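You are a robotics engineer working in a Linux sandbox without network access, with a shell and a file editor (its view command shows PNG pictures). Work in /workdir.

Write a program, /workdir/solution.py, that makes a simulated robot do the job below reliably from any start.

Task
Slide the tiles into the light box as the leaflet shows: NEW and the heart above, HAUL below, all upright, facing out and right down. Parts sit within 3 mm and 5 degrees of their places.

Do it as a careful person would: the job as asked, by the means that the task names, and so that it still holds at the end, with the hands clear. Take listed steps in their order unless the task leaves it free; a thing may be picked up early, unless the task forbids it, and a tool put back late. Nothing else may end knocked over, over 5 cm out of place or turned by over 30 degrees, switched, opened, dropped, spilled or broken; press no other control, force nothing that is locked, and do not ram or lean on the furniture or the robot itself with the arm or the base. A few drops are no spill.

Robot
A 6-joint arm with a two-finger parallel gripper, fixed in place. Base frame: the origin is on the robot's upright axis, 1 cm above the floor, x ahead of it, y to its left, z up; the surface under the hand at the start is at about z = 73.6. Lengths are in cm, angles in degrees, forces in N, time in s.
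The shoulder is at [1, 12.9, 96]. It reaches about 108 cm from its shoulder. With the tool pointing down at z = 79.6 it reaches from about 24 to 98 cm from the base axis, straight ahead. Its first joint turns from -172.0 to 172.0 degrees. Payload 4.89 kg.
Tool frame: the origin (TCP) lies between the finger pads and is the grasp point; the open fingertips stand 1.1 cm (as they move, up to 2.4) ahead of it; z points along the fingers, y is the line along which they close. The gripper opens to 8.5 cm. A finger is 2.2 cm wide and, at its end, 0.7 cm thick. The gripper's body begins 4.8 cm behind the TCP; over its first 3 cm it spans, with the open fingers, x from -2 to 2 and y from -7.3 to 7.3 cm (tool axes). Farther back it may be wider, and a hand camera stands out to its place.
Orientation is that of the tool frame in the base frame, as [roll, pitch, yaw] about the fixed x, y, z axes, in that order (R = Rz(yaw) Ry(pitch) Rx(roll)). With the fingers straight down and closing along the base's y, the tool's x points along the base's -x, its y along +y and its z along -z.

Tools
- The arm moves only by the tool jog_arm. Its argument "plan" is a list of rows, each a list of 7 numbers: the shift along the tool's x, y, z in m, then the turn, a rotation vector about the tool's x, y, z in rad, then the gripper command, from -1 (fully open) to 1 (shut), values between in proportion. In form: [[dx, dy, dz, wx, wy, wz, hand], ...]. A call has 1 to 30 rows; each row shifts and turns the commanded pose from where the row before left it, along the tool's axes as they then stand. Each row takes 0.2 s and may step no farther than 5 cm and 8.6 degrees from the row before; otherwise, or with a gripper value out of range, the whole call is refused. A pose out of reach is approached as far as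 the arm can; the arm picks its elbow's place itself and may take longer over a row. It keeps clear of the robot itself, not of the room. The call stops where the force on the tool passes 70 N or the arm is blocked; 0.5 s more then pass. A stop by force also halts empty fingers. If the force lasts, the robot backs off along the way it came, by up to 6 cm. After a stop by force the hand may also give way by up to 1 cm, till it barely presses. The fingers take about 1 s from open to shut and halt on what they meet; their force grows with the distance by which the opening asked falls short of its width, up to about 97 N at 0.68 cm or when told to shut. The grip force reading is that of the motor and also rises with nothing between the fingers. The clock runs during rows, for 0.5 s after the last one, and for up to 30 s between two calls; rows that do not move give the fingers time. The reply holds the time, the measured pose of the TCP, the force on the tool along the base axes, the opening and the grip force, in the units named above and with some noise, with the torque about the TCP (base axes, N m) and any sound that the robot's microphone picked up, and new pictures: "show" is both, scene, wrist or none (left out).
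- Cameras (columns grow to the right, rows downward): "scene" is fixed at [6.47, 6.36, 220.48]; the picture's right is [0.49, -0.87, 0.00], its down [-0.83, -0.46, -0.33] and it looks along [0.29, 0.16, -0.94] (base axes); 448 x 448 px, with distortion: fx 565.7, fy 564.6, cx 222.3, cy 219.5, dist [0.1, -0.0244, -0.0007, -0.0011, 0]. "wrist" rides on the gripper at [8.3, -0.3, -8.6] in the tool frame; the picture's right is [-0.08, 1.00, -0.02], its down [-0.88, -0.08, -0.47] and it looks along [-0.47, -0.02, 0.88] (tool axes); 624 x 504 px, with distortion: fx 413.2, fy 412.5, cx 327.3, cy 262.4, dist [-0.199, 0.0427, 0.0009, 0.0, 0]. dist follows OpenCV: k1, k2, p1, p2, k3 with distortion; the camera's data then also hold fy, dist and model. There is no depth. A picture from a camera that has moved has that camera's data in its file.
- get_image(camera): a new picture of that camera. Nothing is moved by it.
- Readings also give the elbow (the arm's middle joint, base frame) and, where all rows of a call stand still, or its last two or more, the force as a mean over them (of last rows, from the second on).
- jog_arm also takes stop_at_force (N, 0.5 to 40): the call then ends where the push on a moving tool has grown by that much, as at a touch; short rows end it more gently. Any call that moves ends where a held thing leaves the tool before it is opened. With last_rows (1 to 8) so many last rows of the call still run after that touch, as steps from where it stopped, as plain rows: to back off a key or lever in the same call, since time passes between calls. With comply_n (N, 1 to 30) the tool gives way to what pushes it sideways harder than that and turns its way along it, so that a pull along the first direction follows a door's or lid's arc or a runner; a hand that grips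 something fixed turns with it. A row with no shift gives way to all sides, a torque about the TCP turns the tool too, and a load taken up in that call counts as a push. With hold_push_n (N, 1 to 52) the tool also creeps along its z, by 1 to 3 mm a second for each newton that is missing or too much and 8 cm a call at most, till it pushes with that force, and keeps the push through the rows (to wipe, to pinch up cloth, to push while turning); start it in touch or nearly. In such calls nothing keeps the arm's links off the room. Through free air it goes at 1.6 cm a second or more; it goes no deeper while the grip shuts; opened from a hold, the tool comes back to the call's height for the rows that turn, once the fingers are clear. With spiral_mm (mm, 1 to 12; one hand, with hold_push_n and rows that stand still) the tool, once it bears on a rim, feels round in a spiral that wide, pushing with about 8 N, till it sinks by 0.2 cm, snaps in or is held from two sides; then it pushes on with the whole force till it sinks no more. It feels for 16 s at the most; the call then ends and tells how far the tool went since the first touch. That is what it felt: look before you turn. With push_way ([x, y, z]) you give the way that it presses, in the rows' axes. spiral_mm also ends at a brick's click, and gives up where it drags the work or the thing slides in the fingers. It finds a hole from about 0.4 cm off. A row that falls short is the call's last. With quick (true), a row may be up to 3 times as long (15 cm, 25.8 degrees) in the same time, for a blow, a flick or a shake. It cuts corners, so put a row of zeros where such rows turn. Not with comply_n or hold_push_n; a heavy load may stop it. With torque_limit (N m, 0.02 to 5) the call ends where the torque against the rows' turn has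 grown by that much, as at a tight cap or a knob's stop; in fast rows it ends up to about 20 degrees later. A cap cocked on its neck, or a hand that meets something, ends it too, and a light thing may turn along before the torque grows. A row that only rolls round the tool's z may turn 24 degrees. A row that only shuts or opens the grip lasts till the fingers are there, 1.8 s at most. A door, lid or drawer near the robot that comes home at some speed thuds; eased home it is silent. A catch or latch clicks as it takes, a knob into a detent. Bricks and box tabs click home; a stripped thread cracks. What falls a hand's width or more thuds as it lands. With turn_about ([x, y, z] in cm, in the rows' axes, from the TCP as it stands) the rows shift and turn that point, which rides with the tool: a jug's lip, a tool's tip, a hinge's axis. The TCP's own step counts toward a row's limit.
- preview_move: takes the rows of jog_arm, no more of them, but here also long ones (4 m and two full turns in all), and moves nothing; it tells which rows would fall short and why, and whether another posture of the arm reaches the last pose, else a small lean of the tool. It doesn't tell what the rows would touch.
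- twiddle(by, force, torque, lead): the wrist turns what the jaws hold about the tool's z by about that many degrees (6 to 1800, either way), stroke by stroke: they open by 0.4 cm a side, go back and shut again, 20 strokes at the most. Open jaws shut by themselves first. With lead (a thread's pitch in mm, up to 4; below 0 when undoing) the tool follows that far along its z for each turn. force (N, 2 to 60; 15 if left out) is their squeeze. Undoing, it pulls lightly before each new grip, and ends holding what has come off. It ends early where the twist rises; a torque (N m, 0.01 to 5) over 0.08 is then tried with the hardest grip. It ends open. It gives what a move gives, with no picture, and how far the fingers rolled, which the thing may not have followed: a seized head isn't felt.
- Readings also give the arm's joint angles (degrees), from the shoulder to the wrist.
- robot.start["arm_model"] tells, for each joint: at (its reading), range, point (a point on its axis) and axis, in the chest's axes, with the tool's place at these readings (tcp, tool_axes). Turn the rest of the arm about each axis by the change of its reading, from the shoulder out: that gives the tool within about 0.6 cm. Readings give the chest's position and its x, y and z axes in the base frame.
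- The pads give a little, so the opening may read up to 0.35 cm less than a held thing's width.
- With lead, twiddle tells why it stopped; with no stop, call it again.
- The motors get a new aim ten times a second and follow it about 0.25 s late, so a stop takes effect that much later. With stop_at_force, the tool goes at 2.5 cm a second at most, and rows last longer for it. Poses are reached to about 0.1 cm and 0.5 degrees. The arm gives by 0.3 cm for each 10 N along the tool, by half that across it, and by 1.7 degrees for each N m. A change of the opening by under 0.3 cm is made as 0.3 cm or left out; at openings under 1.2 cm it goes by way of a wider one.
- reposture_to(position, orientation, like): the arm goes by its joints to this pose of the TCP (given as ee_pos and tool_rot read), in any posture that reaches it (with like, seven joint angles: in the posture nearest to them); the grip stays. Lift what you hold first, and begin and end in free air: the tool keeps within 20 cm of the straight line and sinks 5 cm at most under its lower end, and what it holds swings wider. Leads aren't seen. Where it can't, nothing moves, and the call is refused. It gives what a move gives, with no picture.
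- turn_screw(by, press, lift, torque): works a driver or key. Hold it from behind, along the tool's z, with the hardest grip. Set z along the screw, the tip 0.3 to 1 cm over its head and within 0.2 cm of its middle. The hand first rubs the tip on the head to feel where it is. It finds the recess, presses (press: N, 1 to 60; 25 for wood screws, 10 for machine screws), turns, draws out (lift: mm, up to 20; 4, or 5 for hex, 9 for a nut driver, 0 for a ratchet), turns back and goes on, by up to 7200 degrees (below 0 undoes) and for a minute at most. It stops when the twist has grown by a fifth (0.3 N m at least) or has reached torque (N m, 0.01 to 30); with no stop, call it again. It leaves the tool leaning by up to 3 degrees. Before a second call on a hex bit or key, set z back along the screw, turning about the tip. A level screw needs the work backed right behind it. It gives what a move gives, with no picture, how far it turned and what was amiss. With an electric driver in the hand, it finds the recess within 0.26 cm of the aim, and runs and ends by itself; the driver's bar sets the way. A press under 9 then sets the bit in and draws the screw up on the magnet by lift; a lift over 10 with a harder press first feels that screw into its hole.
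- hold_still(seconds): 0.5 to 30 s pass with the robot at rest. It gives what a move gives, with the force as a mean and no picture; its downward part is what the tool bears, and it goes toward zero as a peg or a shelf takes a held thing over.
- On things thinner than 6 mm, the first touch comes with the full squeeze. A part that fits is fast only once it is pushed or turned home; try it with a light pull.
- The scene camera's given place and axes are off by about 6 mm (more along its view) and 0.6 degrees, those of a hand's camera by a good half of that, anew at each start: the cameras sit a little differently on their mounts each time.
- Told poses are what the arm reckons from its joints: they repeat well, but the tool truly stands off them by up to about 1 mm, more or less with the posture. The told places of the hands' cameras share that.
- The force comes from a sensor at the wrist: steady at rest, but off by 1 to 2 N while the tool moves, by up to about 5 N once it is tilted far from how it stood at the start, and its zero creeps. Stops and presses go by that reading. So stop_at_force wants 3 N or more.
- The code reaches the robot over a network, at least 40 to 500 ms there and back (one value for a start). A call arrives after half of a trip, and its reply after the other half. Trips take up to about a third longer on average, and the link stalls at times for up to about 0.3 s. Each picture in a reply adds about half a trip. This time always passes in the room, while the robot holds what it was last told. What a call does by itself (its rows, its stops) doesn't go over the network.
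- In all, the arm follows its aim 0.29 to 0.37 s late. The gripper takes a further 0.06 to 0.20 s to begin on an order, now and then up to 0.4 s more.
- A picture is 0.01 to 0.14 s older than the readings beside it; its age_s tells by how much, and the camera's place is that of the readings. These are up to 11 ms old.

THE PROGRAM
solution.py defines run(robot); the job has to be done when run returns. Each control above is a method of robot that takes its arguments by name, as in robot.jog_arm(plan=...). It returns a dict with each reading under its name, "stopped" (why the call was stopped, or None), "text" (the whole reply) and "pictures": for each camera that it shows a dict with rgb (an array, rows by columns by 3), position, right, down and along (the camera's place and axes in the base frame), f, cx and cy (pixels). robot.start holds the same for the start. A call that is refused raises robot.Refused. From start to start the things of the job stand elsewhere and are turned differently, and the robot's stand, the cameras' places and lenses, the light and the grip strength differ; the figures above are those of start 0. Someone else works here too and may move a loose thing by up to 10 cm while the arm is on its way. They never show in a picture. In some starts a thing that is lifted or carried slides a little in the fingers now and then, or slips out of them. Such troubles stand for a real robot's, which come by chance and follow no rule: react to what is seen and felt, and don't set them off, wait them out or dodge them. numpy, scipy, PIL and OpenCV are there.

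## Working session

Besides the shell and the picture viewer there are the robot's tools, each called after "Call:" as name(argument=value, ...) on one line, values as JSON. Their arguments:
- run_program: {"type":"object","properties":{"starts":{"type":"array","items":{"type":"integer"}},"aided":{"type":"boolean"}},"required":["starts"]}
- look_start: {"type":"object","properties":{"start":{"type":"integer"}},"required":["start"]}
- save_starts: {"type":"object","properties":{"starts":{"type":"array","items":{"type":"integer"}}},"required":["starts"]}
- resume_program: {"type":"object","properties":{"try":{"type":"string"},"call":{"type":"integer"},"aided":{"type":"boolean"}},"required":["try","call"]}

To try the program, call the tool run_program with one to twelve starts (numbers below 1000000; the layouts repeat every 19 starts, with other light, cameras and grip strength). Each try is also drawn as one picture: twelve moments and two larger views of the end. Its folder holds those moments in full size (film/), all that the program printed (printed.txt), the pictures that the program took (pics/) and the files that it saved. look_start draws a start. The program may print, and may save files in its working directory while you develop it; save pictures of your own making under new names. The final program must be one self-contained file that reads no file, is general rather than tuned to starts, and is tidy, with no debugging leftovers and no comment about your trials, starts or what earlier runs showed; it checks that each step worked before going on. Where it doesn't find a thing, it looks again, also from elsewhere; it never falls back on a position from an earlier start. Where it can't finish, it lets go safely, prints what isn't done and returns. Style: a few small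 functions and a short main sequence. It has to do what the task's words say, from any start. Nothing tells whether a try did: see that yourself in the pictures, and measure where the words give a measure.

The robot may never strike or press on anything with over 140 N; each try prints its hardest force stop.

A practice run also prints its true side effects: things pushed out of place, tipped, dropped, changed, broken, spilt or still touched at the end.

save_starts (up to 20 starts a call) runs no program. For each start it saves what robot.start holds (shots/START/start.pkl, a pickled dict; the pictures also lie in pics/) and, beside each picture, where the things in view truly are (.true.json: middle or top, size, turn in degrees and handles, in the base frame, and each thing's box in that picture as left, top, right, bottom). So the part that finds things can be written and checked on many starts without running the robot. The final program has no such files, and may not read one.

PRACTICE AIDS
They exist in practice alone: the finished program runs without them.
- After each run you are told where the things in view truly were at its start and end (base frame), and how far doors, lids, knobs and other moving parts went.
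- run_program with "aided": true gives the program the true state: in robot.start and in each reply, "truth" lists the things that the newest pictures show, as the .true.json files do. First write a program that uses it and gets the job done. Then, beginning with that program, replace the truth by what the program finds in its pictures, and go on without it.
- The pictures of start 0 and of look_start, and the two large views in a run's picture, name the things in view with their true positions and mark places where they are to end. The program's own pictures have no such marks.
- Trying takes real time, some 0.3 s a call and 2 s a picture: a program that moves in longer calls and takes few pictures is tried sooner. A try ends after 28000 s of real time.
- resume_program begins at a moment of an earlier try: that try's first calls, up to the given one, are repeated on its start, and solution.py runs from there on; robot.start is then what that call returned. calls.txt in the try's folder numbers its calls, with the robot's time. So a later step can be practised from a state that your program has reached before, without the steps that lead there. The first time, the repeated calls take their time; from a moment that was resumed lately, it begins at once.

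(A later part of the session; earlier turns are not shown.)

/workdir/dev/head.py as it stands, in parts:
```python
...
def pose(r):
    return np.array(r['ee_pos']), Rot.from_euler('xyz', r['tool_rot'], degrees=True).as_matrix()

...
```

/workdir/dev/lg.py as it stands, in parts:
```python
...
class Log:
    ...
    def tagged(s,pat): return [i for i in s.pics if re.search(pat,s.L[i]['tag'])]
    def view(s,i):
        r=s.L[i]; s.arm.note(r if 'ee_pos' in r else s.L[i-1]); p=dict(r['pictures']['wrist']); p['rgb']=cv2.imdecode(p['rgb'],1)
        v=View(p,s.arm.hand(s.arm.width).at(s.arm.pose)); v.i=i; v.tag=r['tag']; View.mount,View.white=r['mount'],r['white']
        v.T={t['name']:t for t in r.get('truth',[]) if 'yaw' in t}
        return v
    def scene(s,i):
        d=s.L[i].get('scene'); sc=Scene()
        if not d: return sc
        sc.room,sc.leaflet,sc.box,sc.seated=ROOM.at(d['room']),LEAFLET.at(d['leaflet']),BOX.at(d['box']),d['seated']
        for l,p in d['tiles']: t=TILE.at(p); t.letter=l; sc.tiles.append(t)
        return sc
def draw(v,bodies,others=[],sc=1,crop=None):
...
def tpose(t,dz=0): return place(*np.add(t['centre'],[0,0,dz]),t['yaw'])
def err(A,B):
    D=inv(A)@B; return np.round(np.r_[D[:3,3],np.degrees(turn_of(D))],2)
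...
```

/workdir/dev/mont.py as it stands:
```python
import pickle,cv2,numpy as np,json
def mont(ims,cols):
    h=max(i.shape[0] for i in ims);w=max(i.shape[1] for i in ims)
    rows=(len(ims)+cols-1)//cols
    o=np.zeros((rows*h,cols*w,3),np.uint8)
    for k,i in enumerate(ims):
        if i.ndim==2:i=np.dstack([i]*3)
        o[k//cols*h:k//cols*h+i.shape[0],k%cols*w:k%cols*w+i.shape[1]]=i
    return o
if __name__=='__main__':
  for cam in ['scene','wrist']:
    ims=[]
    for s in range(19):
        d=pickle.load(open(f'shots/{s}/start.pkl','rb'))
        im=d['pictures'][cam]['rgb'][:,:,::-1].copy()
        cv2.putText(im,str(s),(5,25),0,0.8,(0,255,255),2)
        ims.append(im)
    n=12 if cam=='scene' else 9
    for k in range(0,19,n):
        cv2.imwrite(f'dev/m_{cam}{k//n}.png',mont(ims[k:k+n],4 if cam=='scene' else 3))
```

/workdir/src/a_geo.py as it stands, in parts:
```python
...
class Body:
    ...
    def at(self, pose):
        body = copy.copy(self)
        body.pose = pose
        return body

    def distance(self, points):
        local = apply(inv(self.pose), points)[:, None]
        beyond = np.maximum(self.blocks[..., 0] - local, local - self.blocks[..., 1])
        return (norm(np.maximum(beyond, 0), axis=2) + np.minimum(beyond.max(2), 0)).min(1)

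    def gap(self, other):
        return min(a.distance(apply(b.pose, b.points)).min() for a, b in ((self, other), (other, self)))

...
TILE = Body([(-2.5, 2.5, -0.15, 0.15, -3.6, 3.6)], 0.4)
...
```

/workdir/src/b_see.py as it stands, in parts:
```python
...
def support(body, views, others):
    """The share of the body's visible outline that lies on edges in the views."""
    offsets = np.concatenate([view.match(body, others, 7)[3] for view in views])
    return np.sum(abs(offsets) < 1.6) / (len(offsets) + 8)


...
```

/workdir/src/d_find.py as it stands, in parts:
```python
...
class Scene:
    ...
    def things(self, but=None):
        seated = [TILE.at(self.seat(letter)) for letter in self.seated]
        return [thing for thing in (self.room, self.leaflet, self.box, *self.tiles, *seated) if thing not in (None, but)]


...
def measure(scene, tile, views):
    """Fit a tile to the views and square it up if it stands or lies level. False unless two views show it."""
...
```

View /workdir/start0/pics/000_scene.png

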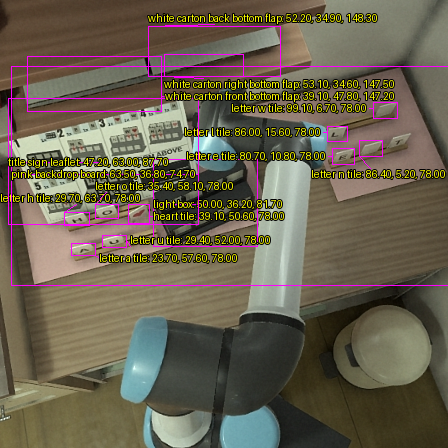

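```bash
cd /workdir && awk '$2>=340 && $2<=357 || $2>=412 && $2<=427 || $2>=446 && $2<=461' runs/012_start5/trace.txt | cut -c1-200; python3 - <<'E'
import sys; sys.path[:0]=['dev']
from lg import *
G=Log('012_start5')
for i in G.tagged('measure_in_hand'):
    v=G.view(i); print(i,[t for n,t in v.T.items() if ' w ' in n])
E
```

```text
 712.1  340       pick/travel 12 [63.99, 17.72, 81.11] [179.9, -44.8, -131.7] [-2.3, -1.5, 0.6] 6.29   
 713.3  341       pick/picture/go 2 [63.99, 17.72, 81.11] [179.9, -44.8, -131.7] [-2.5, -1.7, 0.5] 6.29   
 713.3  342       PIC pick/picture w[ 19.99 -27.03  -0.57] y-42 t90 l[-42.94 -13.09   3.73] y138 t5
 713.3  343 measure (True, 'W', array([ 19.91, -27.08,  -0.59, -90.  ,   0.  ,  -0.29]), [0.89, 0.89, 0.89]) [0s]
 715.1  343       pick/go 3 [62.4, 15.79, 78.6] [179.9, -44.8, -131.7] [-2.0, -0.9, 0.6] 6.29   
 716.3  344       pick/trim/go 2 [62.3, 15.82, 78.61] [179.9, -44.7, -131.7] [-1.6, -1.2, 0.7] 6.29   
 719.8  345       pick/go 14 [60.71, 14.08, 76.31] [179.9, -44.8, -131.7] [-2.0, -1.2, 0.6] 6.29 stopped in row 14: the force on the tool changed b  
 721.0  346       pick/go 2 [60.77, 14.23, 76.38] [179.9, -44.8, -131.7] [-2.2, -1.3, 0.0] 6.29   
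 722.6  347       pick/jaws/go 2 [60.83, 14.25, 76.5] [179.9, -44.8, -131.7] [-1.6, -0.7, 3.8] 5.0   
 724.5  348       pick/go 5 [60.82, 14.25, 79.43] [179.9, -44.7, -131.7] [-1.9, -1.5, 0.0] 5.0   
 730.7  349       put_down 26 [57.36, 10.14, 83.54] [-179.9, 45.0, -131.8] [1.1, 2.6, -3.2] 5.0   
 731.9  350       put_down/measure_in_hand/picture/go 2 [57.36, 10.14, 83.57] [-179.9, 44.9, -131.8] [1.1, 2.5, -3.1] 5.0   
 731.9  351       PIC put_down/measure_in_hand/picture w[ 20.09 -26.54   4.33] y-42 t2 l[-42.94 -13.09   3.73] y138 t5
 731.9  352 inhand 0.86 [ 19.95 -26.38   4.26   3.39  -0.1   -0.62]
 733.3  352       put_down/go 2 [57.18, 9.82, 83.89] [180.0, 41.6, -131.3] [1.1, 2.2, -3.4] 5.0   
 734.5  353       put_down/trim/go 2 [57.18, 9.83, 83.89] [-180.0, 41.7, -131.3] [1.3, 2.3, -3.4] 5.0   
 738.0  354       put_down/go 20 [57.2, 9.83, 82.19] [-179.9, 41.7, -131.3] [1.3, 2.3, -2.4] 5.0 stopped in row 15: the force on the tool changed b  
 739.6  355       put_down/let_go/jaws/go 2 [57.2, 9.82, 82.19] [-179.9, 41.7, -131.3] [0.8, 2.2, -3.0] 6.33   
 741.4  356       put_down/let_go/go 5 [54.59, 6.81, 88.68] [-179.9, 41.7, -131.3] [1.3, 2.2, -3.2] 6.33   
 741.4  357 choose ('W', 'W') [0s]
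 744.2  357       locate/look_round/look 7 [58.5, 6.94, 94.04] [172.4, 11.6, -118.0] [-0.5, -1.0, -1.5] 8.51   
 844.9  412       pick/travel 8 [50.23, 2.08, 81.15] [179.8, 45.3, -132.1] [1.2, 2.7, -3.6] 6.29   
 846.1  413       pick/picture/go 2 [50.23, 2.09, 81.15] [179.8, 45.2, -132.2] [1.2, 2.5, -3.6] 6.29   
 846.1  414       PIC pick/picture w[ 20.1  -31.08  -0.57] y-42 t90 l[-42.94 -13.09   3.73] y138 t5
 846.1  415 measure (True, None, array([ 19.99, -31.19,  -0.56,  90.  ,   0.  ,   0.04]), [0.89, 0.85, 0.78, 0.84]) [0s]
 847.9  415       pick/go 3 [51.77, 3.88, 78.66] [179.7, 45.1, -131.7] [1.3, 2.4, -3.7] 6.29   
 849.1  416       pick/trim/go 2 [51.87, 3.91, 78.63] [179.7, 45.1, -131.7] [1.1, 2.5, -3.9] 6.29   
 852.5  417       pick/go 14 [53.37, 5.61, 76.28] [179.9, 45.1, -131.6] [1.6, 2.8, -3.1] 6.29 stopped in row 14: the force on the tool changed b  
 853.7  418       pick/go 2 [53.29, 5.47, 76.38] [179.7, 45.1, -131.8] [1.2, 2.5, -3.6] 6.29   
 855.3  419       pick/jaws/go 2 [53.31, 5.42, 76.47] [179.9, 45.1, -131.6] [1.7, 2.4, -0.2] 5.0   
 857.0  420       pick/go 5 [53.29, 5.45, 79.38] [179.7, 45.1, -131.7] [1.2, 2.8, -3.9] 5.0   
 858.9  421       put_down 26 [55.2, 5.64, 94.7] [179.7, 45.0, -131.8] [1.1, 2.9, -3.9] 4.48 stopped in row 4: the held thing left the tool; th  
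 860.5  422       put_down/let_go/jaws/go 2 [55.21, 5.63, 94.71] [179.7, 45.1, -131.7] [1.1, 2.7, -4.1] 5.81   
 862.3  423       put_down/let_go/go 5 [52.36, 2.47, 100.93] [179.8, 45.1, -131.7] [1.3, 2.7, -3.9] 5.81   
 862.3  424 SETBACK the tile is not in the fingers
 867.1  424       locate/choose/look 11 [59.82, 11.97, 99.54] [179.6, -17.4, -119.7] [-1.5, -0.7, -0.5] 8.47   
 868.3  425       locate/choose/look/picture/go 2 [59.81, 11.96, 99.55] [179.6, -17.4, -119.7] [-1.5, -0.7, -0.4] 8.47   
 868.3  426       PIC locate/choose/look/picture w[ 20.89 -32.11  -0.57] y-12 t90 l[-42.94 -13.09   3.73] y138 t5
 868.3  427 choose ('W', None) [2s]
 871.6  427       locate/look_round/look 6 [57.5, 3.77, 94.84] [172.9, 12.1, -118.1] [-0.1, 0.1, -1.3] 8.47   
 907.2  446       pick/travel 12 [53.9, -1.2, 81.1] [-179.9, 45.2, -102.1] [0.8, 1.5, -2.8] 6.29   
 908.4  447       pick/picture/go 2 [53.91, -1.2, 81.1] [-180.0, 45.1, -102.1] [0.7, 1.6, -2.9] 6.29   
 908.4  448       PIC pick/picture w[ 20.89 -32.11  -0.57] y-12 t90 l[-42.94 -13.09   3.73] y138 t5
 908.4  449 measure (True, None, array([ 20.79, -32.17,  -0.59,  90.  ,   0.  ,  29.52]), [0.89, 0.72, 0.89, 0.8]) [0s]
 910.2  449       pick/go 3 [54.42, 1.24, 78.58] [-180.0, 45.1, -102.1] [1.0, 1.3, -3.1] 6.29   
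 911.4  450       pick/trim/go 2 [54.54, 1.24, 78.59] [-180.0, 45.1, -102.1] [1.0, 1.4, -3.2] 6.29   
 914.9  451       pick/go 14 [54.99, 3.52, 76.26] [-180.0, 45.2, -102.1] [1.4, 1.4, -3.1] 6.29 stopped in row 14: the force on the tool changed b  
 916.0  452       pick/go 2 [55.01, 3.41, 76.37] [180.0, 45.1, -102.1] [1.8, 1.2, -3.8] 6.29   
 917.7  453       pick/jaws/go 2 [54.92, 3.37, 76.48] [180.0, 45.2, -102.1] [-0.8, 1.5, 0.7] 5.0   
 919.5  454       pick/go 5 [54.91, 3.36, 79.44] [180.0, 45.1, -102.1] [1.5, 1.5, -3.8] 5.0   
 922.5  455       put_down 29 [55.99, 5.48, 103.03] [-179.9, 24.9, -108.6] [0.5, 0.4, -2.3] 4.51 stopped in row 11: the held thing left the tool; t  
 924.0  456       put_down/let_go/jaws/go 2 [56.0, 5.47, 103.04] [-179.8, 24.9, -108.6] [0.6, 0.1, -2.4] 5.81   
 925.7  457       put_down/let_go/go 5 [55.21, 3.1, 110.43] [-179.8, 24.9, -108.6] [0.1, 0.6, -1.9] 5.81   
 925.7  458 SETBACK the tile is not in the fingers
 930.0  458       locate/choose/look 9 [60.1, 15.09, 98.06] [-177.5, -27.2, -121.1] [-1.5, -1.2, 0.3] 8.51   
 931.2  459       locate/choose/look/picture/go 2 [60.1, 15.07, 98.07] [-177.6, -27.1, -121.1] [-1.5, -1.0, -0.1] 8.51   
 931.2  460       PIC locate/choose/look/picture w[ 19.99 -30.5   -0.57] y-12 t90 l[-42.94 -13.09   3.73] y138 t5
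 931.2  461 choose ('W', None) [2s]
 934.8  461       locate/look_round/look 7 [56.88, 3.47, 94.88] [172.7, 12.1, -118.4] [-0.4, -0.7, -1.7] 8.51   
100 [{'name': 'letter w tile', 'centre': [25.7, 68.1, 78.7], 'size': [5.0, 0.3, 7.2], 'yaw': 142.0, 'tilt': 0, 'foot_top_z': [75.1, 82.3]}]
143 [{'name': 'letter w tile', 'centre': [25.7, 68.1, 78.7], 'size': [5.0, 0.3, 7.2], 'yaw': 142.0, 'tilt': 0, 'foot_top_z': [75.1, 82.3]}]
270 [{'name': 'letter w tile', 'centre': [58.9, 11.6, 79.0], 'size': [5.0, 0.3, 7.2], 'yaw': -41.0, 'tilt': 7, 'foot_top_z': [75.4, 82.6]}]
327 [{'name': 'letter w tile', 'centre': [58.6, 11.3, 76.5], 'size': [5.0, 0.3, 7.2], 'yaw': -41.0, 'tilt': 89, 'foot_top_z': [76.3, 76.8]}]
351 [{'name': 'letter w tile', 'centre': [58.9, 11.7, 79.3], 'size': [5.0, 0.3, 7.2], 'yaw': -42.0, 'tilt': 2, 'foot_top_z': [75.7, 82.9]}]
387 [{'name': 'letter w tile', 'centre': [58.9, 11.6, 79.9], 'size': [5.0, 0.3, 7.2], 'yaw': -42.0, 'tilt': 1, 'foot_top_z': [76.3, 83.6]}]
492 [{'name': 'letter w tile', 'centre': [58.3, 11.1, 79.8], 'size': [5.0, 0.3, 7.2], 'yaw': 138.0, 'tilt': 180, 'foot_top_z': [76.2, 83.4]}]
520 [{'name': 'letter w tile', 'centre': [58.5, 11.4, 76.7], 'size': [5.0, 0.3, 7.2], 'yaw': -41.0, 'tilt': 90, 'foot_top_z': [76.5, 76.8]}]
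545 [{'name': 'letter w tile', 'centre': [58.9, 11.6, 79.9], 'size': [5.0, 0.3, 7.2], 'yaw': -42.0, 'tilt': 1, 'foot_top_z': [76.3, 83.6]}]
581 [{'name': 'letter w tile', 'centre': [58.9, 11.7, 79.9], 'size': [5.0, 0.3, 7.2], 'yaw': -42.0, 'tilt': 0, 'foot_top_z': [76.3, 83.5]}]
```

```bash
cd /workdir && grep -v '       ' runs/012_start3/trace.txt | cut -c1-200 | awk '/choose .*H/{f=1} f' | head -50; echo; grep -v '       ' runs/012_start8/trace.txt | cut -c1-240 | grep -v 'measure (False' | head -60
```

```text
 332.3  161 choose ('H', 'H') [1s]
 344.6  167 measure (True, 'H', array([-25.9 ,  -6.23,   3.67,   0.  ,   0.  , 177.65]), [0.76, 0.89]) [0s]
 344.6  167 look_round H(-25.9,-6.2,3.7) O(-35.0,-4.5,3.6) None(38.4,-6.4,3.7) T(46.4,-6.4,3.7) None(-43.2,-15.1,3.6) [2s]
 344.6  167 plan H [-25.9   -6.23   3.67   0.     0.   177.65] True 0.3 [-0.  0. -1.] [0. 0. 4.]
 351.3  171 measure (True, 'H', array([-25.89,  -6.2 ,   3.63,   0.  ,   0.  , 177.87]), [0.42, 0.65, 0.89, 0.77]) [0s]
 371.3  180 SETBACK the tile is not in the fingers
 371.3  180 choose ('H', 'H') [0s]
 380.3  186 measure (False, 'H', array([-18.46, -11.46,  10.99,  -0.1 ,   0.1 , -52.15]), [0.26, 0.29]) [0s]
 385.2  189 measure (False, 'H', array([-18.46, -11.46,  10.99,  -0.1 ,   0.1 , -52.15]), [0.26, 0.29, 0.27]) [0s]
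 389.5  192 measure (False, 'H', array([-18.46, -11.46,  10.99,  -0.1 ,   0.1 , -52.15]), [0.26, 0.29, 0.27, 0.28]) [0s]
 389.5  192 measure (True, 'O', array([-35.04,  -4.5 ,   3.86,   0.  ,   0.  ,  -1.41]), [0.81, 0.74, 0.74, 0.62]) [0s]
 389.5  192 measure (True, None, array([ -42.97,  -15.17,    3.76,    0.  ,    0.  , -172.51]), [0.85, 0.0, 0.86, 0.62]) [0s]
 389.5  192 measure (False, None, array([-24.45,  -1.49,   5.74,  43.45,  80.61, 139.17]), [0.28, 0.22, 0.15, 0.26]) [0s]
 389.5  192 measure (True, None, array([-24.16,  -8.01,   1.05,  90.  ,  16.8 , -77.87]), [0.84, 0.89, 0.89, 0.89]) [0s]
 389.5  192 measure (False, None, array([-25.54,   0.36,   5.3 ,  -4.15,  -3.96, -67.49]), [0.53, 0.12, 0.05, 0.18]) [0s]
 389.5  192 measure (False, None, array([-25.42,   0.33,   5.29,   2.08,   8.81, 107.86]), [0.33, 0.22, 0.12, 0.25]) [0s]
 389.5  192 measure (False, None, array([-17.2 , -13.51,   5.23, 127.12,  83.1 , 128.06]), [0.43, 0.58, 0.33, 0.24]) [0s]
 389.5  192 measure (False, None, array([-32.22,  -1.19,   2.58,  78.21,  53.27,  68.32]), [0.45, 0.68, 0.07, 0.32]) [0s]
 389.5  192 measure (True, None, array([-24.14,  -8.02,   1.07,  90.  ,  14.89, -77.66]), [0.85, 0.8, 0.89, 0.81]) [0s]
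 389.5  192 measure (True, None, array([-24.14,  -8.02,   1.07,  90.  , -14.75, 102.39]), [0.86, 0.8, 0.89, 0.8]) [0s]
 389.5  192 measure (False, None, array([-32.71,  -2.96,   5.18,  78.09,  53.52,  68.31]), [0.35, 0.55, 0.6, 0.25]) [0s]
 389.5  192 measure (False, None, array([-30.56,  -1.97,   1.27,  88.01,  55.54,  74.21]), [0.49, 0.27, 0.36, 0.37]) [0s]
 389.5  192 measure (False, None, array([-22.65,  -2.32,   3.14, 148.83,  84.08, 148.77]), [0.21, 0.31, 0.29, 0.03]) [0s]
 389.5  192 measure (True, None, array([-24.14,  -8.02,   1.07,  90.  ,  14.82, -77.73]), [0.81, 0.8, 0.89, 0.8]) [0s]
 389.5  192 measure (True, None, array([-30.38,  -2.18,  -1.34,  95.32,  72.22,  96.37]), [0.71, 0.64, 0.71, 0.68]) [0s]
 389.5  192 measure (False, None, array([-14.34, -10.48,  16.05,  90.01,   2.25, -86.99]), [0.17, 0.3, 0.46, 0.11]) [0s]
 389.5  192 measure (False, None, array([-21.9 ,  -0.74,  11.81,  80.83,  42.36,  75.57]), [0.31, 0.38, 0.25, 0.2]) [0s]
 389.5  192 measure (False, None, array([-24.45,  -1.41,   5.4 ,  51.28,  81.64, 148.19]), [0.31, 0.25, 0.29, 0.36]) [0s]
 389.5  192 look_round O(-35.0,-4.5,3.9) None(38.4,-6.4,3.7) T(46.4,-6.4,3.7) None(-43.0,-15.2,3.8) None(-24.2,-8.0,1.1) [27s]
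 440.1  200 choose ('H', None) [4s]
 454.4  206 measure (True, None, array([-24.19,  -7.93,   1.03,  90.  ,  16.69, -77.75]), [0.88, 0.91]) [0s]
 454.4  206 look_round O(-35.0,-4.5,3.9) A(38.4,-6.4,3.7) T(46.4,-6.4,3.7) L(-43.0,-15.2,3.8) None(-24.2,-7.9,1.0) [2s]
 454.4  206 plan None [-24.19  -7.93   1.03  90.    16.69 -77.75] False 5 [ 0.   -0.82 -0.57] [ 0.    1.81 -0.82]
 460.4  210 measure (True, None, array([-24.17,  -7.95,   1.08,  90.  ,  17.04, -77.88]), [0.77, 0.88, 0.91, 0.84]) [0s]
 474.8  218 SETBACK the tile is not in the fingers
 480.6  221 choose ('H', None) [2s]
 492.3  227 measure (False, None, array([-24.5 ,  -8.1 ,   3.58,  89.99,  17.29, -78.3 ]), [0.12, 0.26]) [0s]
 496.6  230 measure (False, None, array([-24.5 ,  -8.1 ,   3.58,  89.99,  17.29, -78.3 ]), [0.12, 0.26, 0.25]) [0s]
 501.0  233 measure (False, None, array([-24.5 ,  -8.1 ,   3.58,  89.99,  17.29, -78.3 ]), [0.12, 0.26, 0.25, 0.46]) [0s]
 501.0  233 measure (True, 'O', array([-35.03,  -4.53,   3.8 ,   0.  ,   0.  ,   0.06]), [0.74, 0.84, 0.75, 0.88]) [0s]
 501.0  233 measure (True, 'L', array([ -43.15,  -15.11,    3.71,    0.  ,    0.  , -172.39]), [0.85, 0.0, 0.86, 0.69]) [0s]
 501.0  233 measure (True, None, array([-24.21,  -8.06,   1.05,  90.  ,  17.13, -77.85]), [0.89, 0.91, 0.91, 0.89]) [0s]
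 501.0  233 measure (False, None, array([-24.85,   0.17,   5.04,   5.55,  -2.76,  97.14]), [0.05, 0.2, 0.37, 0.19]) [0s]
 501.0  233 measure (False, None, array([-24.67,  -0.03,   4.85,  -0.23,   1.77, -87.25]), [0.12, 0.17, 0.37, 0.36]) [0s]
 501.0  233 measure (False, None, array([-24.97,  -1.27,   6.09,  -4.29,  84.67,  84.09]), [0.25, 0.3, 0.04, 0.08]) [0s]
 501.0  233 measure (False, None, array([-24.68,   0.07,   4.87,   2.21,  -2.45,  93.44]), [0.1, 0.33, 0.51, 0.38]) [0s]
 501.0  233 measure (False, None, array([-35.72,  -1.51,   2.33,   3.99,   6.92,   6.51]), [0.35, 0.24, 0.32, 0.29]) [0s]
 501.0  233 measure (False, None, array([-35.48,  -1.54,   3.01,   3.22,   4.89,   5.9 ]), [0.34, 0.21, 0.32, 0.38]) [0s]
 501.0  233 measure (False, None, array([ -24.65,    1.01,    6.52, -137.33,   86.99,  133.23]), [0.2, 0.32, 0.57, 0.56]) [0s]
 501.0  233 measure (False, None, array([ -25.19,   -0.05,    4.9 ,    0.31,    1.86, -103.97]), [0.12, 0.4, 0.31, 0.23]) [0s]

  68.2   37 measure (True, None, array([-27.01,  -4.49,   3.68,   0.  ,   0.  , 179.48]), [0.0, 0.0, 0.47, 0.82, 0.88, 0.8, 0.5, 0.74, 0.0, 0.0, 0.0, 0.84]) [0s]
  68.2   37 measure (True, None, array([-35.  ,  -4.49,   3.65,   0.  ,   0.  , 179.84]), [0.0, 0.0, 0.0, 0.84, 0.75, 0.61, 0.77, 0.48, 0.0, 0.0, 0.0, 0.81]) [0s]
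  68.2   37 measure (True, None, array([ 38.51,  -6.45,   3.6 ,   0.  ,   0.  , 179.99]), [0.86, 0.79, 0.0, 0.0, 0.0, 0.0, 0.0, 0.0, 0.78, 0.84, 0.86, 0.0]) [0s]
  68.2   37 measure (True, None, array([  46.47,   -6.47,    3.65,    0.  ,    0.  , -179.73]), [0.86, 0.86, 0.0, 0.0, 0.0, 0.0, 0.0, 0.0, 0.53, 0.86, 0.84, 0.0]) [1s]
  68.2   37 measure (True, None, array([ 29.8 ,  -8.89,   3.59,   0.  ,   0.  , 172.47]), [0.89, 0.89, 0.78, 0.0, 0.0, 0.0, 0.0, 0.0, 0.88, 0.88, 0.89, 0.0]) [1s]
  68.2   37 measure (True, None, array([-34.43, -15.75,   3.67,   0.  ,   0.  , 160.56]), [0.0, 0.0, 0.0, 0.86, 0.82, 0.0, 0.66, 0.62, 0.0, 0.0, 0.0, 0.85]) [1s]
  68.2   37 measure (True, None, array([ 30.49,   3.52,   3.59,   0.  ,   0.  , 179.7 ]), [0.85, 0.84, 0.83, 0.0, 0.0, 0.0, 0.0, 0.0, 0.79, 0.84, 0.86, 0.0]) [1s]
  68.2   37 measure (True, None, array([-42.97, -12.95,   3.64,   0.  ,   0.  , 179.58]), [0.0, 0.0, 0.0, 0.76, 0.86, 0.0, 0.41, 0.0, 0.0, 0.0, 0.0, 0.85]) [1s]
  68.2   37 measure (True, None, array([  46.47,    3.5 ,    3.62,    0.  ,    0.  , -179.81]), [0.85, 0.85, 0.0, 0.0, 0.0, 0.0, 0.0, 0.0, 0.65, 0.86, 0.77, 0.0]) [1s]
  68.2   37 survey (array([ -7.64, -11.61,   0.01,  -0.09,   0.04, -10.74]), array([-29.95,  -2.45,   0.85, -30.  ,  -0.15,  -0.26]), array([-0.2 ,  0.21, -0.16]), 'W(-27.0,-4.5,3.7) O(-35.0,-4.5,3.6) None(38.5,-6.5,3.6) T(46.5,-6.5,3.6) No
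 102.9   40 choose ('N', 'N') [1s]
 116.4   46 measure (True, 'N', array([ 38.48,  -6.5 ,   3.68,   0.  ,   0.  , 179.93]), [0.79, 0.84]) [0s]
 116.4   46 look_round W(-27.0,-4.5,3.7) O(-35.0,-4.5,3.6) N(38.5,-6.5,3.7) T(46.5,-6.5,3.6) A(29.8,-8.9,3.6) None(-34.4,-15.8,3.7) None(30.5,3.5,3.6) None(-43.0,-12.9,3.6) L(46.5,3.5,3.6) [2s]
 116.4   46 plan N [ 38.48  -6.5    3.68   0.     0.   179.93] True 0.3 [ 0.  0. -1.] [0. 0. 4.]
 124.4   50 measure (True, 'N', array([  38.51,   -6.49,    3.66,    0.  ,    0.  , -179.93]), [0.84, 0.79, 0.84, 0.87]) [0s]
 144.5   60 boxsup 0.92 [0.01 0.03 0.  ]
 155.2   66 boxsup 0.91 [ 0.01 -0.01  0.  ]
 158.6   68 insert (None, ('N',)) [1s]
 163.8   71 read [(0.94, 'N', -0.05), (0.77, 'H', -0.05)]
 163.8   71 unseated ([], (['N'],)) [0s]
 199.3   82 choose ('E', None) [4s]
 219.3   94 measure (True, 'O', array([-35.04,  -4.48,   3.72,   0.  ,   0.  ,   0.29]), [0.77, 0.84, 0.86, 0.8]) [0s]
 219.3   94 measure (True, 'heart', array([-34.48, -15.71,   3.73,   0.  ,   0.  , 160.43]), [0.2, 0.88, 0.84, 0.79]) [0s]
 219.3   94 measure (True, 'U', array([-43.01, -12.92,   3.71,   0.  ,   0.  ,   0.09]), [0.84, 0.79, 0.84, 0.84]) [0s]
 219.3   94 look_round W(-27.0,-4.5,3.7) O(-35.0,-4.5,3.7) T(46.5,-6.5,3.6) A(29.8,-8.9,3.6) heart(-34.5,-15.7,3.7) H(30.5,3.5,3.6) U(-43.0,-12.9,3.7) L(46.5,3.5,3.6) [17s]
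 219.3   94 choose ('E', None) [0s]
 255.1  106 measure (True, 'W', array([-26.96,  -4.48,   3.78,   0.  ,   0.  ,   0.12]), [0.8, 0.86, 0.8, 0.65]) [0s]
 255.1  106 measure (True, 'O', array([-34.92,  -4.49,   3.87,   0.  ,   0.  ,   0.16]), [0.84, 0.62, 0.78, 0.81]) [0s]
 255.1  106 measure (True, 'heart', array([-34.38, -15.76,   3.63,   0.  ,   0.  , 160.96]), [0.61, 0.8, 0.86, 0.86]) [0s]
 255.1  106 look_round W(-27.0,-4.5,3.8) O(-34.9,-4.5,3.9) T(46.5,-6.5,3.6) A(29.8,-8.9,3.6) heart(-34.4,-15.8,3.6) H(30.5,3.5,3.6) U(-43.0,-12.9,3.7) L(46.5,3.5,3.6) [18s]
 255.1  106 choose ('E', None) [0s]
 292.0  118 measure (True, None, array([-25.58,  -2.02,   0.76, 177.09,  56.17, 174.74]), [0.62, 0.0, 0.31, 0.69]) [0s]
 292.0  118 look_round W(-27.0,-4.5,3.8) O(-34.9,-4.5,3.9) T(46.5,-6.5,3.6) A(29.8,-8.9,3.6) heart(-34.4,-15.8,3.6) H(30.5,3.5,3.6) U(-43.0,-12.9,3.7) L(46.5,3.5,3.6) [14s]
 292.0  118 choose ('E', None) [0s]
 323.2  130 look_round W(-27.0,-4.5,3.8) O(-34.9,-4.5,3.9) T(46.5,-6.5,3.6) A(29.8,-8.9,3.6) heart(-34.4,-15.8,3.6) H(30.5,3.5,3.6) U(-43.0,-12.9,3.7) L(46.5,3.5,3.6) [10s]
 323.2  130 choose ('E', None) [0s]
 348.1  142 measure (True, 'T', array([46.41, -6.48,  3.68,  0.  ,  0.  ,  0.24]), [0.0, 0.82, 0.86, 0.79]) [0s]
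 348.1  142 measure (True, 'A', array([ 29.76,  -8.91,   3.72,   0.  ,   0.  , 172.55]), [0.86, 0.89, 0.89, 0.76]) [0s]
 348.1  142 measure (True, 'H', array([ 30.47,   3.48,   3.65,   0.  ,   0.  , 179.95]), [0.81, 0.85, 0.85, 0.79]) [0s]
 348.1  142 measure (True, None, array([29.76, -8.92,  3.68,  0.  ,  0.  , -7.29]), [0.64, 0.0, 0.87, 0.65]) [0s]
 348.1  142 measure (True, None, array([30.48,  3.52,  3.59,  0.  ,  0.  , -0.08]), [0.62, 0.67, 0.68, 0.64]) [0s]
 348.1  142 measure (True, None, array([ 29.76,  -8.89,   2.96,   0.  ,   0.  , 171.36]), [0.0, 0.65, 0.66, 0.2]) [0s]
 348.1  142 measure (True, None, array([29.76, -8.92,  3.71,  0.  ,  0.  , -7.38]), [0.64, 0.64, 0.87, 0.65]) [0s]
 348.1  142 measure (True, None, array([ 30.48,   3.52,   3.59,   0.  ,   0.  , 179.89]), [0.62, 0.67, 0.68, 0.64]) [0s]
 348.1  142 look_round W(-27.0,-4.5,3.8) O(-34.9,-4.5,3.9) T(46.4,-6.5,3.7) A(29.8,-8.9,3.7) heart(-34.4,-15.8,3.6) H(30.5,3.5,3.6) U(-43.0,-12.9,3.7) L(46.5,3.5,3.6) [10s]
 348.1  142 choose ('E', None) [0s]
 378.1  154 measure (True, 'T', array([46.49, -6.48,  3.66,  0.  ,  0.  ,  0.13]), [0.8, 0.86, 0.85, 0.8]) [0s]
 378.1  154 measure (True, 'L', array([  46.49,    3.5 ,    3.58,    0.  ,    0.  , -179.85]), [0.65, 0.86, 0.86, 0.69]) [0s]
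 378.1  154 measure (True, None, array([30.61,  3.44,  3.71,  0.  ,  0.  , -1.38]), [0.69, 0.19, 0.66, 0.7]) [0s]
 378.1  154 look_round W(-27.0,-4.5,3.8) O(-34.9,-4.5,3.9) T(46.5,-6.5,3.7) A(29.8,-8.9,3.7) heart(-34.4,-15.8,3.6) H(30.5,3.5,3.6) U(-43.0,-12.9,3.7) L(46.5,3.5,3.6) [10s]
 378.1  154 choose ('E', None) [0s]
 408.0  167 measure (True, 'T', array([46.48, -6.53,  3.62,  0.  ,  0.  , -0.03]), [0.86, 0.85, 0.89, 0.56]) [0s]
 408.0  167 measure (True, None, array([46.47, -6.51,  3.59,  0.  ,  0.  , -0.82]), [0.68, 0.68, 0.85, 0.56]) [0s]
 408.0  167 measure (True, None, array([41.95, -5.65,  6.54, 72.26, 21.8 , 52.67]), [0.81, 0.48, 0.74, 0.21]) [0s]
 408.0  167 look_round W(-27.0,-4.5,3.8) O(-34.9,-4.5,3.9) T(46.5,-6.5,3.6) A(29.8,-8.9,3.7) heart(-34.4,-15.8,3.6) H(30.5,3.5,3.6) U(-43.0,-12.9,3.7) L(46.5,3.5,3.6) None(42.0,-5.7,6.5) [7s]
 423.7  171 choose ('E', None) [2s]
 450.9  184 measure (True, 'A', array([ 29.85,  -8.93,   3.76,   0.  ,   0.  , 172.69]), [0.85, 0.89, 0.85, 0.74]) [0s]
 450.9  184 measure (True, 'H', array([ 30.55,   3.46,   3.67,   0.  ,   0.  , 179.61]), [0.76, 0.89, 0.84, 0.83]) [0s]
 450.9  184 measure (True, 'L', array([  46.49,    3.5 ,    3.63,    0.  ,    0.  , -179.88]), [0.84, 0.85, 0.86, 0.8]) [0s]
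 450.9  184 look_round W(-27.0,-4.5,3.8) O(-34.9,-4.5,3.9) T(46.5,-6.5,3.6) A(29.9,-8.9,3.8) heart(-34.4,-15.8,3.6) H(30.6,3.5,3.7) U(-43.0,-12.9,3.7) L(46.5,3.5,3.6) [12s]
```

```bash
cd /workdir && python3 dev/lg.py 012_start8 3 0.8 '7-11,34-36,83-93' x; cp dev/a.png dev/a8.png; python3 dev/lg.py 012_start3 3 0.8 '183-191,200-209' ; awk '$2>=206 && $2<=218' runs/012_start3/trace.txt | cut -c1-200
```

```text
 454.4  206 measure (True, None, array([-24.19,  -7.93,   1.03,  90.  ,  16.69, -77.75]), [0.88, 0.91]) [0s]
 454.4  206 look_round O(-35.0,-4.5,3.9) A(38.4,-6.4,3.7) T(46.4,-6.4,3.7) L(-43.0,-15.2,3.8) None(-24.2,-7.9,1.0) [2s]
 454.4  206 plan None [-24.19  -7.93   1.03  90.    16.69 -77.75] False 5 [ 0.   -0.82 -0.57] [ 0.    1.81 -0.82]
 456.6  206       pick/jaws/go 2 [31.84, 50.88, 92.05] [-179.9, 18.8, -179.8] [-0.6, 0.5, 0.8] 6.31   
 459.2  207       pick/travel 9 [34.56, 51.57, 83.81] [159.7, 33.4, 132.2] [-0.3, 1.4, 1.6] 6.31   
 460.4  208       pick/picture/go 2 [34.55, 51.56, 83.81] [159.8, 33.4, 132.2] [-0.6, 1.3, 1.4] 6.31   
 460.4  209       PIC pick/picture h[-24.2   -8.06   1.  ] y54 t90
 460.4  210 measure (True, None, array([-24.17,  -7.95,   1.08,  90.  ,  17.04, -77.88]), [0.77, 0.88, 0.91, 0.84]) [0s]
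 462.2  210       pick/go 3 [36.7, 51.01, 81.09] [159.8, 33.4, 132.2] [-0.6, 1.3, 1.9] 6.31   
 463.4  211       pick/trim/go 2 [36.68, 50.88, 81.19] [159.3, 33.1, 131.4] [-0.2, 1.4, 1.6] 6.31   
 466.7  212       pick/go 14 [38.48, 50.5, 78.81] [159.3, 33.1, 131.4] [-0.5, 1.2, 2.6] 6.31 stopped in row 13: the force on the tool changed b  
 467.9  213       pick/go 2 [38.4, 50.51, 78.88] [159.3, 33.1, 131.4] [-0.2, 1.5, 1.6] 6.31   
 469.7  214       pick/jaws/go 2 [38.38, 50.55, 79.1] [159.2, 33.2, 131.4] [-0.7, 0.9, 1.8] 4.56 stopped in row 2: the held thing left the tool; th  
 471.4  215       pick/go 5 [38.4, 50.57, 82.11] [159.2, 33.2, 131.3] [-0.5, 1.3, 0.7] 4.56   
 473.0  216       pick/go/let_go/jaws/go 2 [38.4, 50.57, 82.11] [159.2, 33.2, 131.3] [-0.3, 1.4, 0.9] 5.89   
 474.8  217       pick/go/let_go/go 5 [34.73, 51.47, 88.76] [159.2, 33.2, 131.3] [-0.2, 1.5, 1.4] 5.89   
 474.8  218 SETBACK the tile is not in the fingers
 479.4  218       locate/choose/look 12 [40.37, 49.0, 100.0] [174.3, -13.5, -177.5] [-0.9, -0.3, -0.2] 8.51   
```

View /workdir/dev/a8.png

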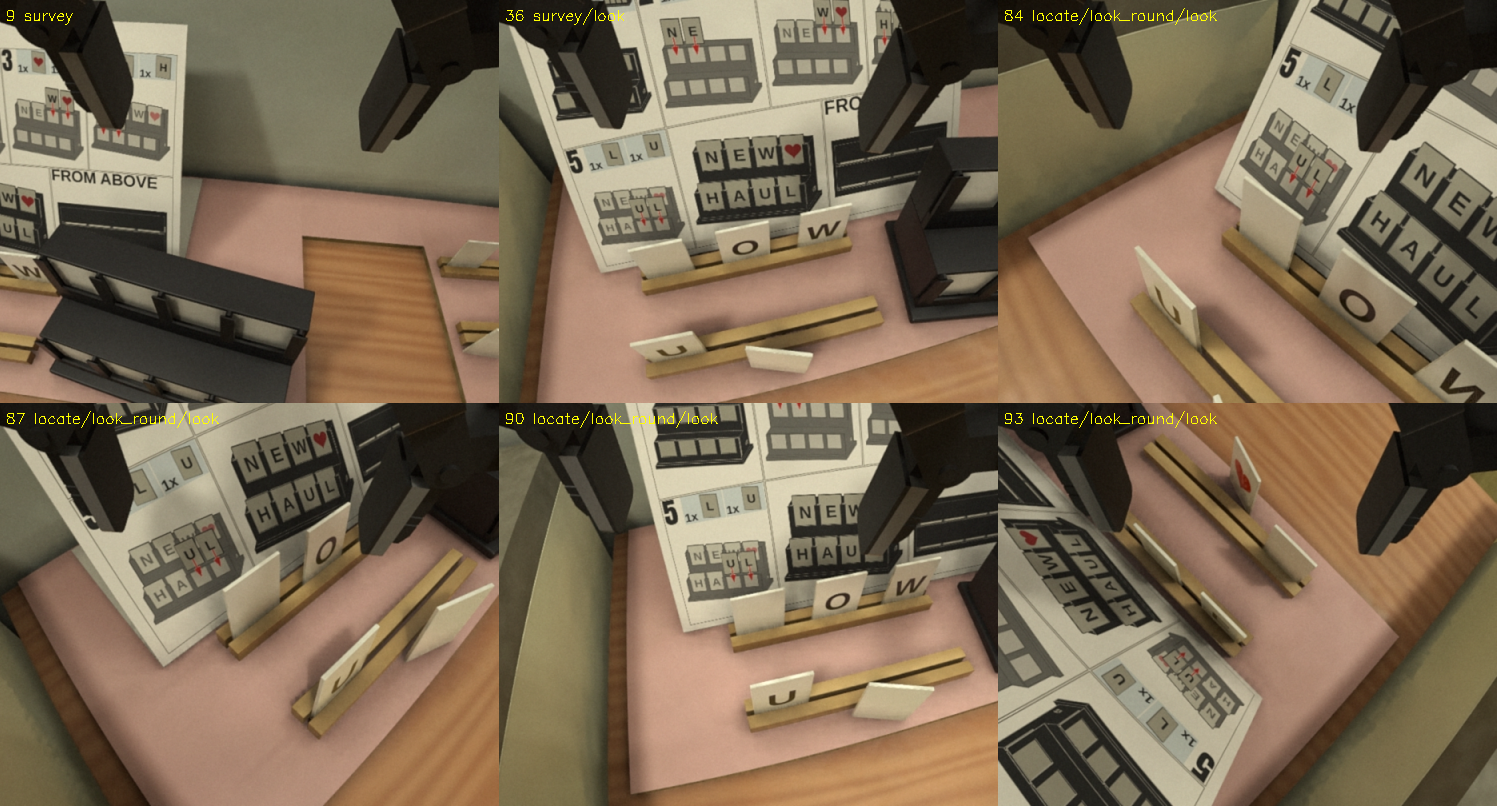

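View /workdir/dev/a.png

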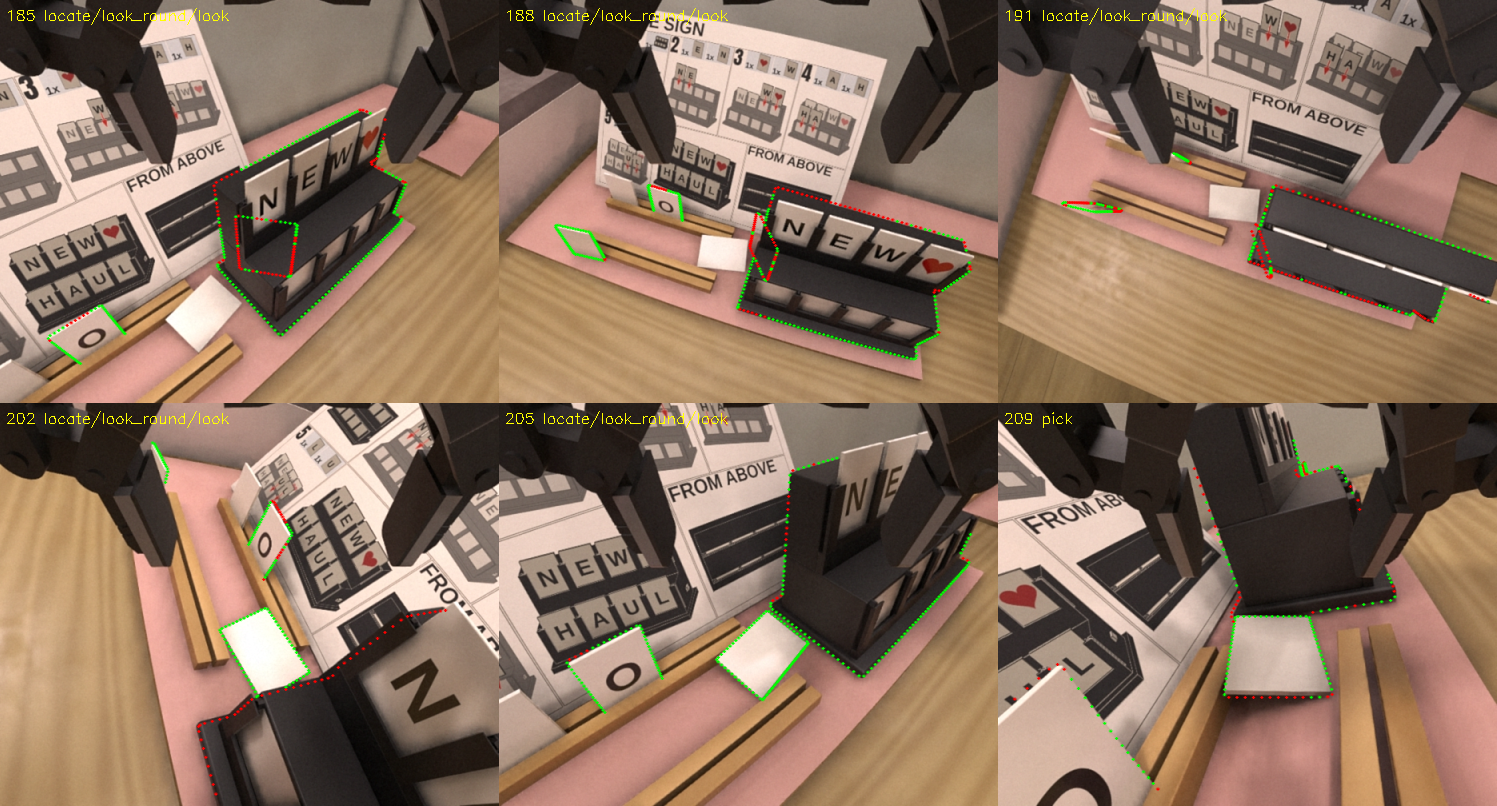

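```bash
cd /workdir && python3 - <<'E'
import sys; sys.path[:0]=['dev']
from lg import *
G=Log('012_start8')
ids=[i for i in G.pics if i<=37]; V=[G.view(i) for i in ids]; S=G.scene(42); G.view(42)
T=tpose(G.view(36).T['letter e tile']); G.view(42)
print(inv(S.room.pose)@T)
for views in (V,[G.view(i) for i in (84,87,90,93)]):
    t=TILE.at(T); print(measure(S,t,views),err(T,t.pose),[round(support(t,[v],S.things()),2) for v in views], support(t,views,S.things()), S.leaflet.distance(t.pose[None,:3,3]),[round(t.gap(x),2) for x in S.things()])
    ims=[draw(v,[t],S.things(),3,(T[:3,3],130)) for v in views if support(t,[v],S.things())>0]
    cv2.imwrite('dev/a%d.png'%len(views),mont(ims,4))
cv2.imwrite('dev/a.png',np.vstack([cv2.imread('dev/a12.png'),cv2.imread('dev/a4.png')]))
E
```

```text
[[ -1.     0.01   0.   -42.95]
 [ -0.01  -1.     0.    -4.48]
 [  0.     0.     1.     3.74]
 [  0.     0.     0.     1.  ]]
True [ 0.03 -0.01 -0.1   0.    0.   -1.02] [0.0, 0.0, 0.0, 0.68, 0.77, 0.0, 0.53, 0.0, 0.0, 0.0, 0.0, 0.82] 0.8192090395480226 [3.22] [0.14, 1.56, 21.01, 10.96, 2.98, 76.5, 84.46, 67.9, 10.79, 68.9, 8.17, 84.8]
True [ 0.06  0.01 -0.02  0.    0.   -0.28] [0.73, 0.84, 0.88, 0.67] 0.9090909090909091 [3.28] [0.19, 1.59, 21.04, 11.0, 3.01, 76.54, 84.5, 67.93, 10.81, 68.93, 8.14, 84.83]
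```

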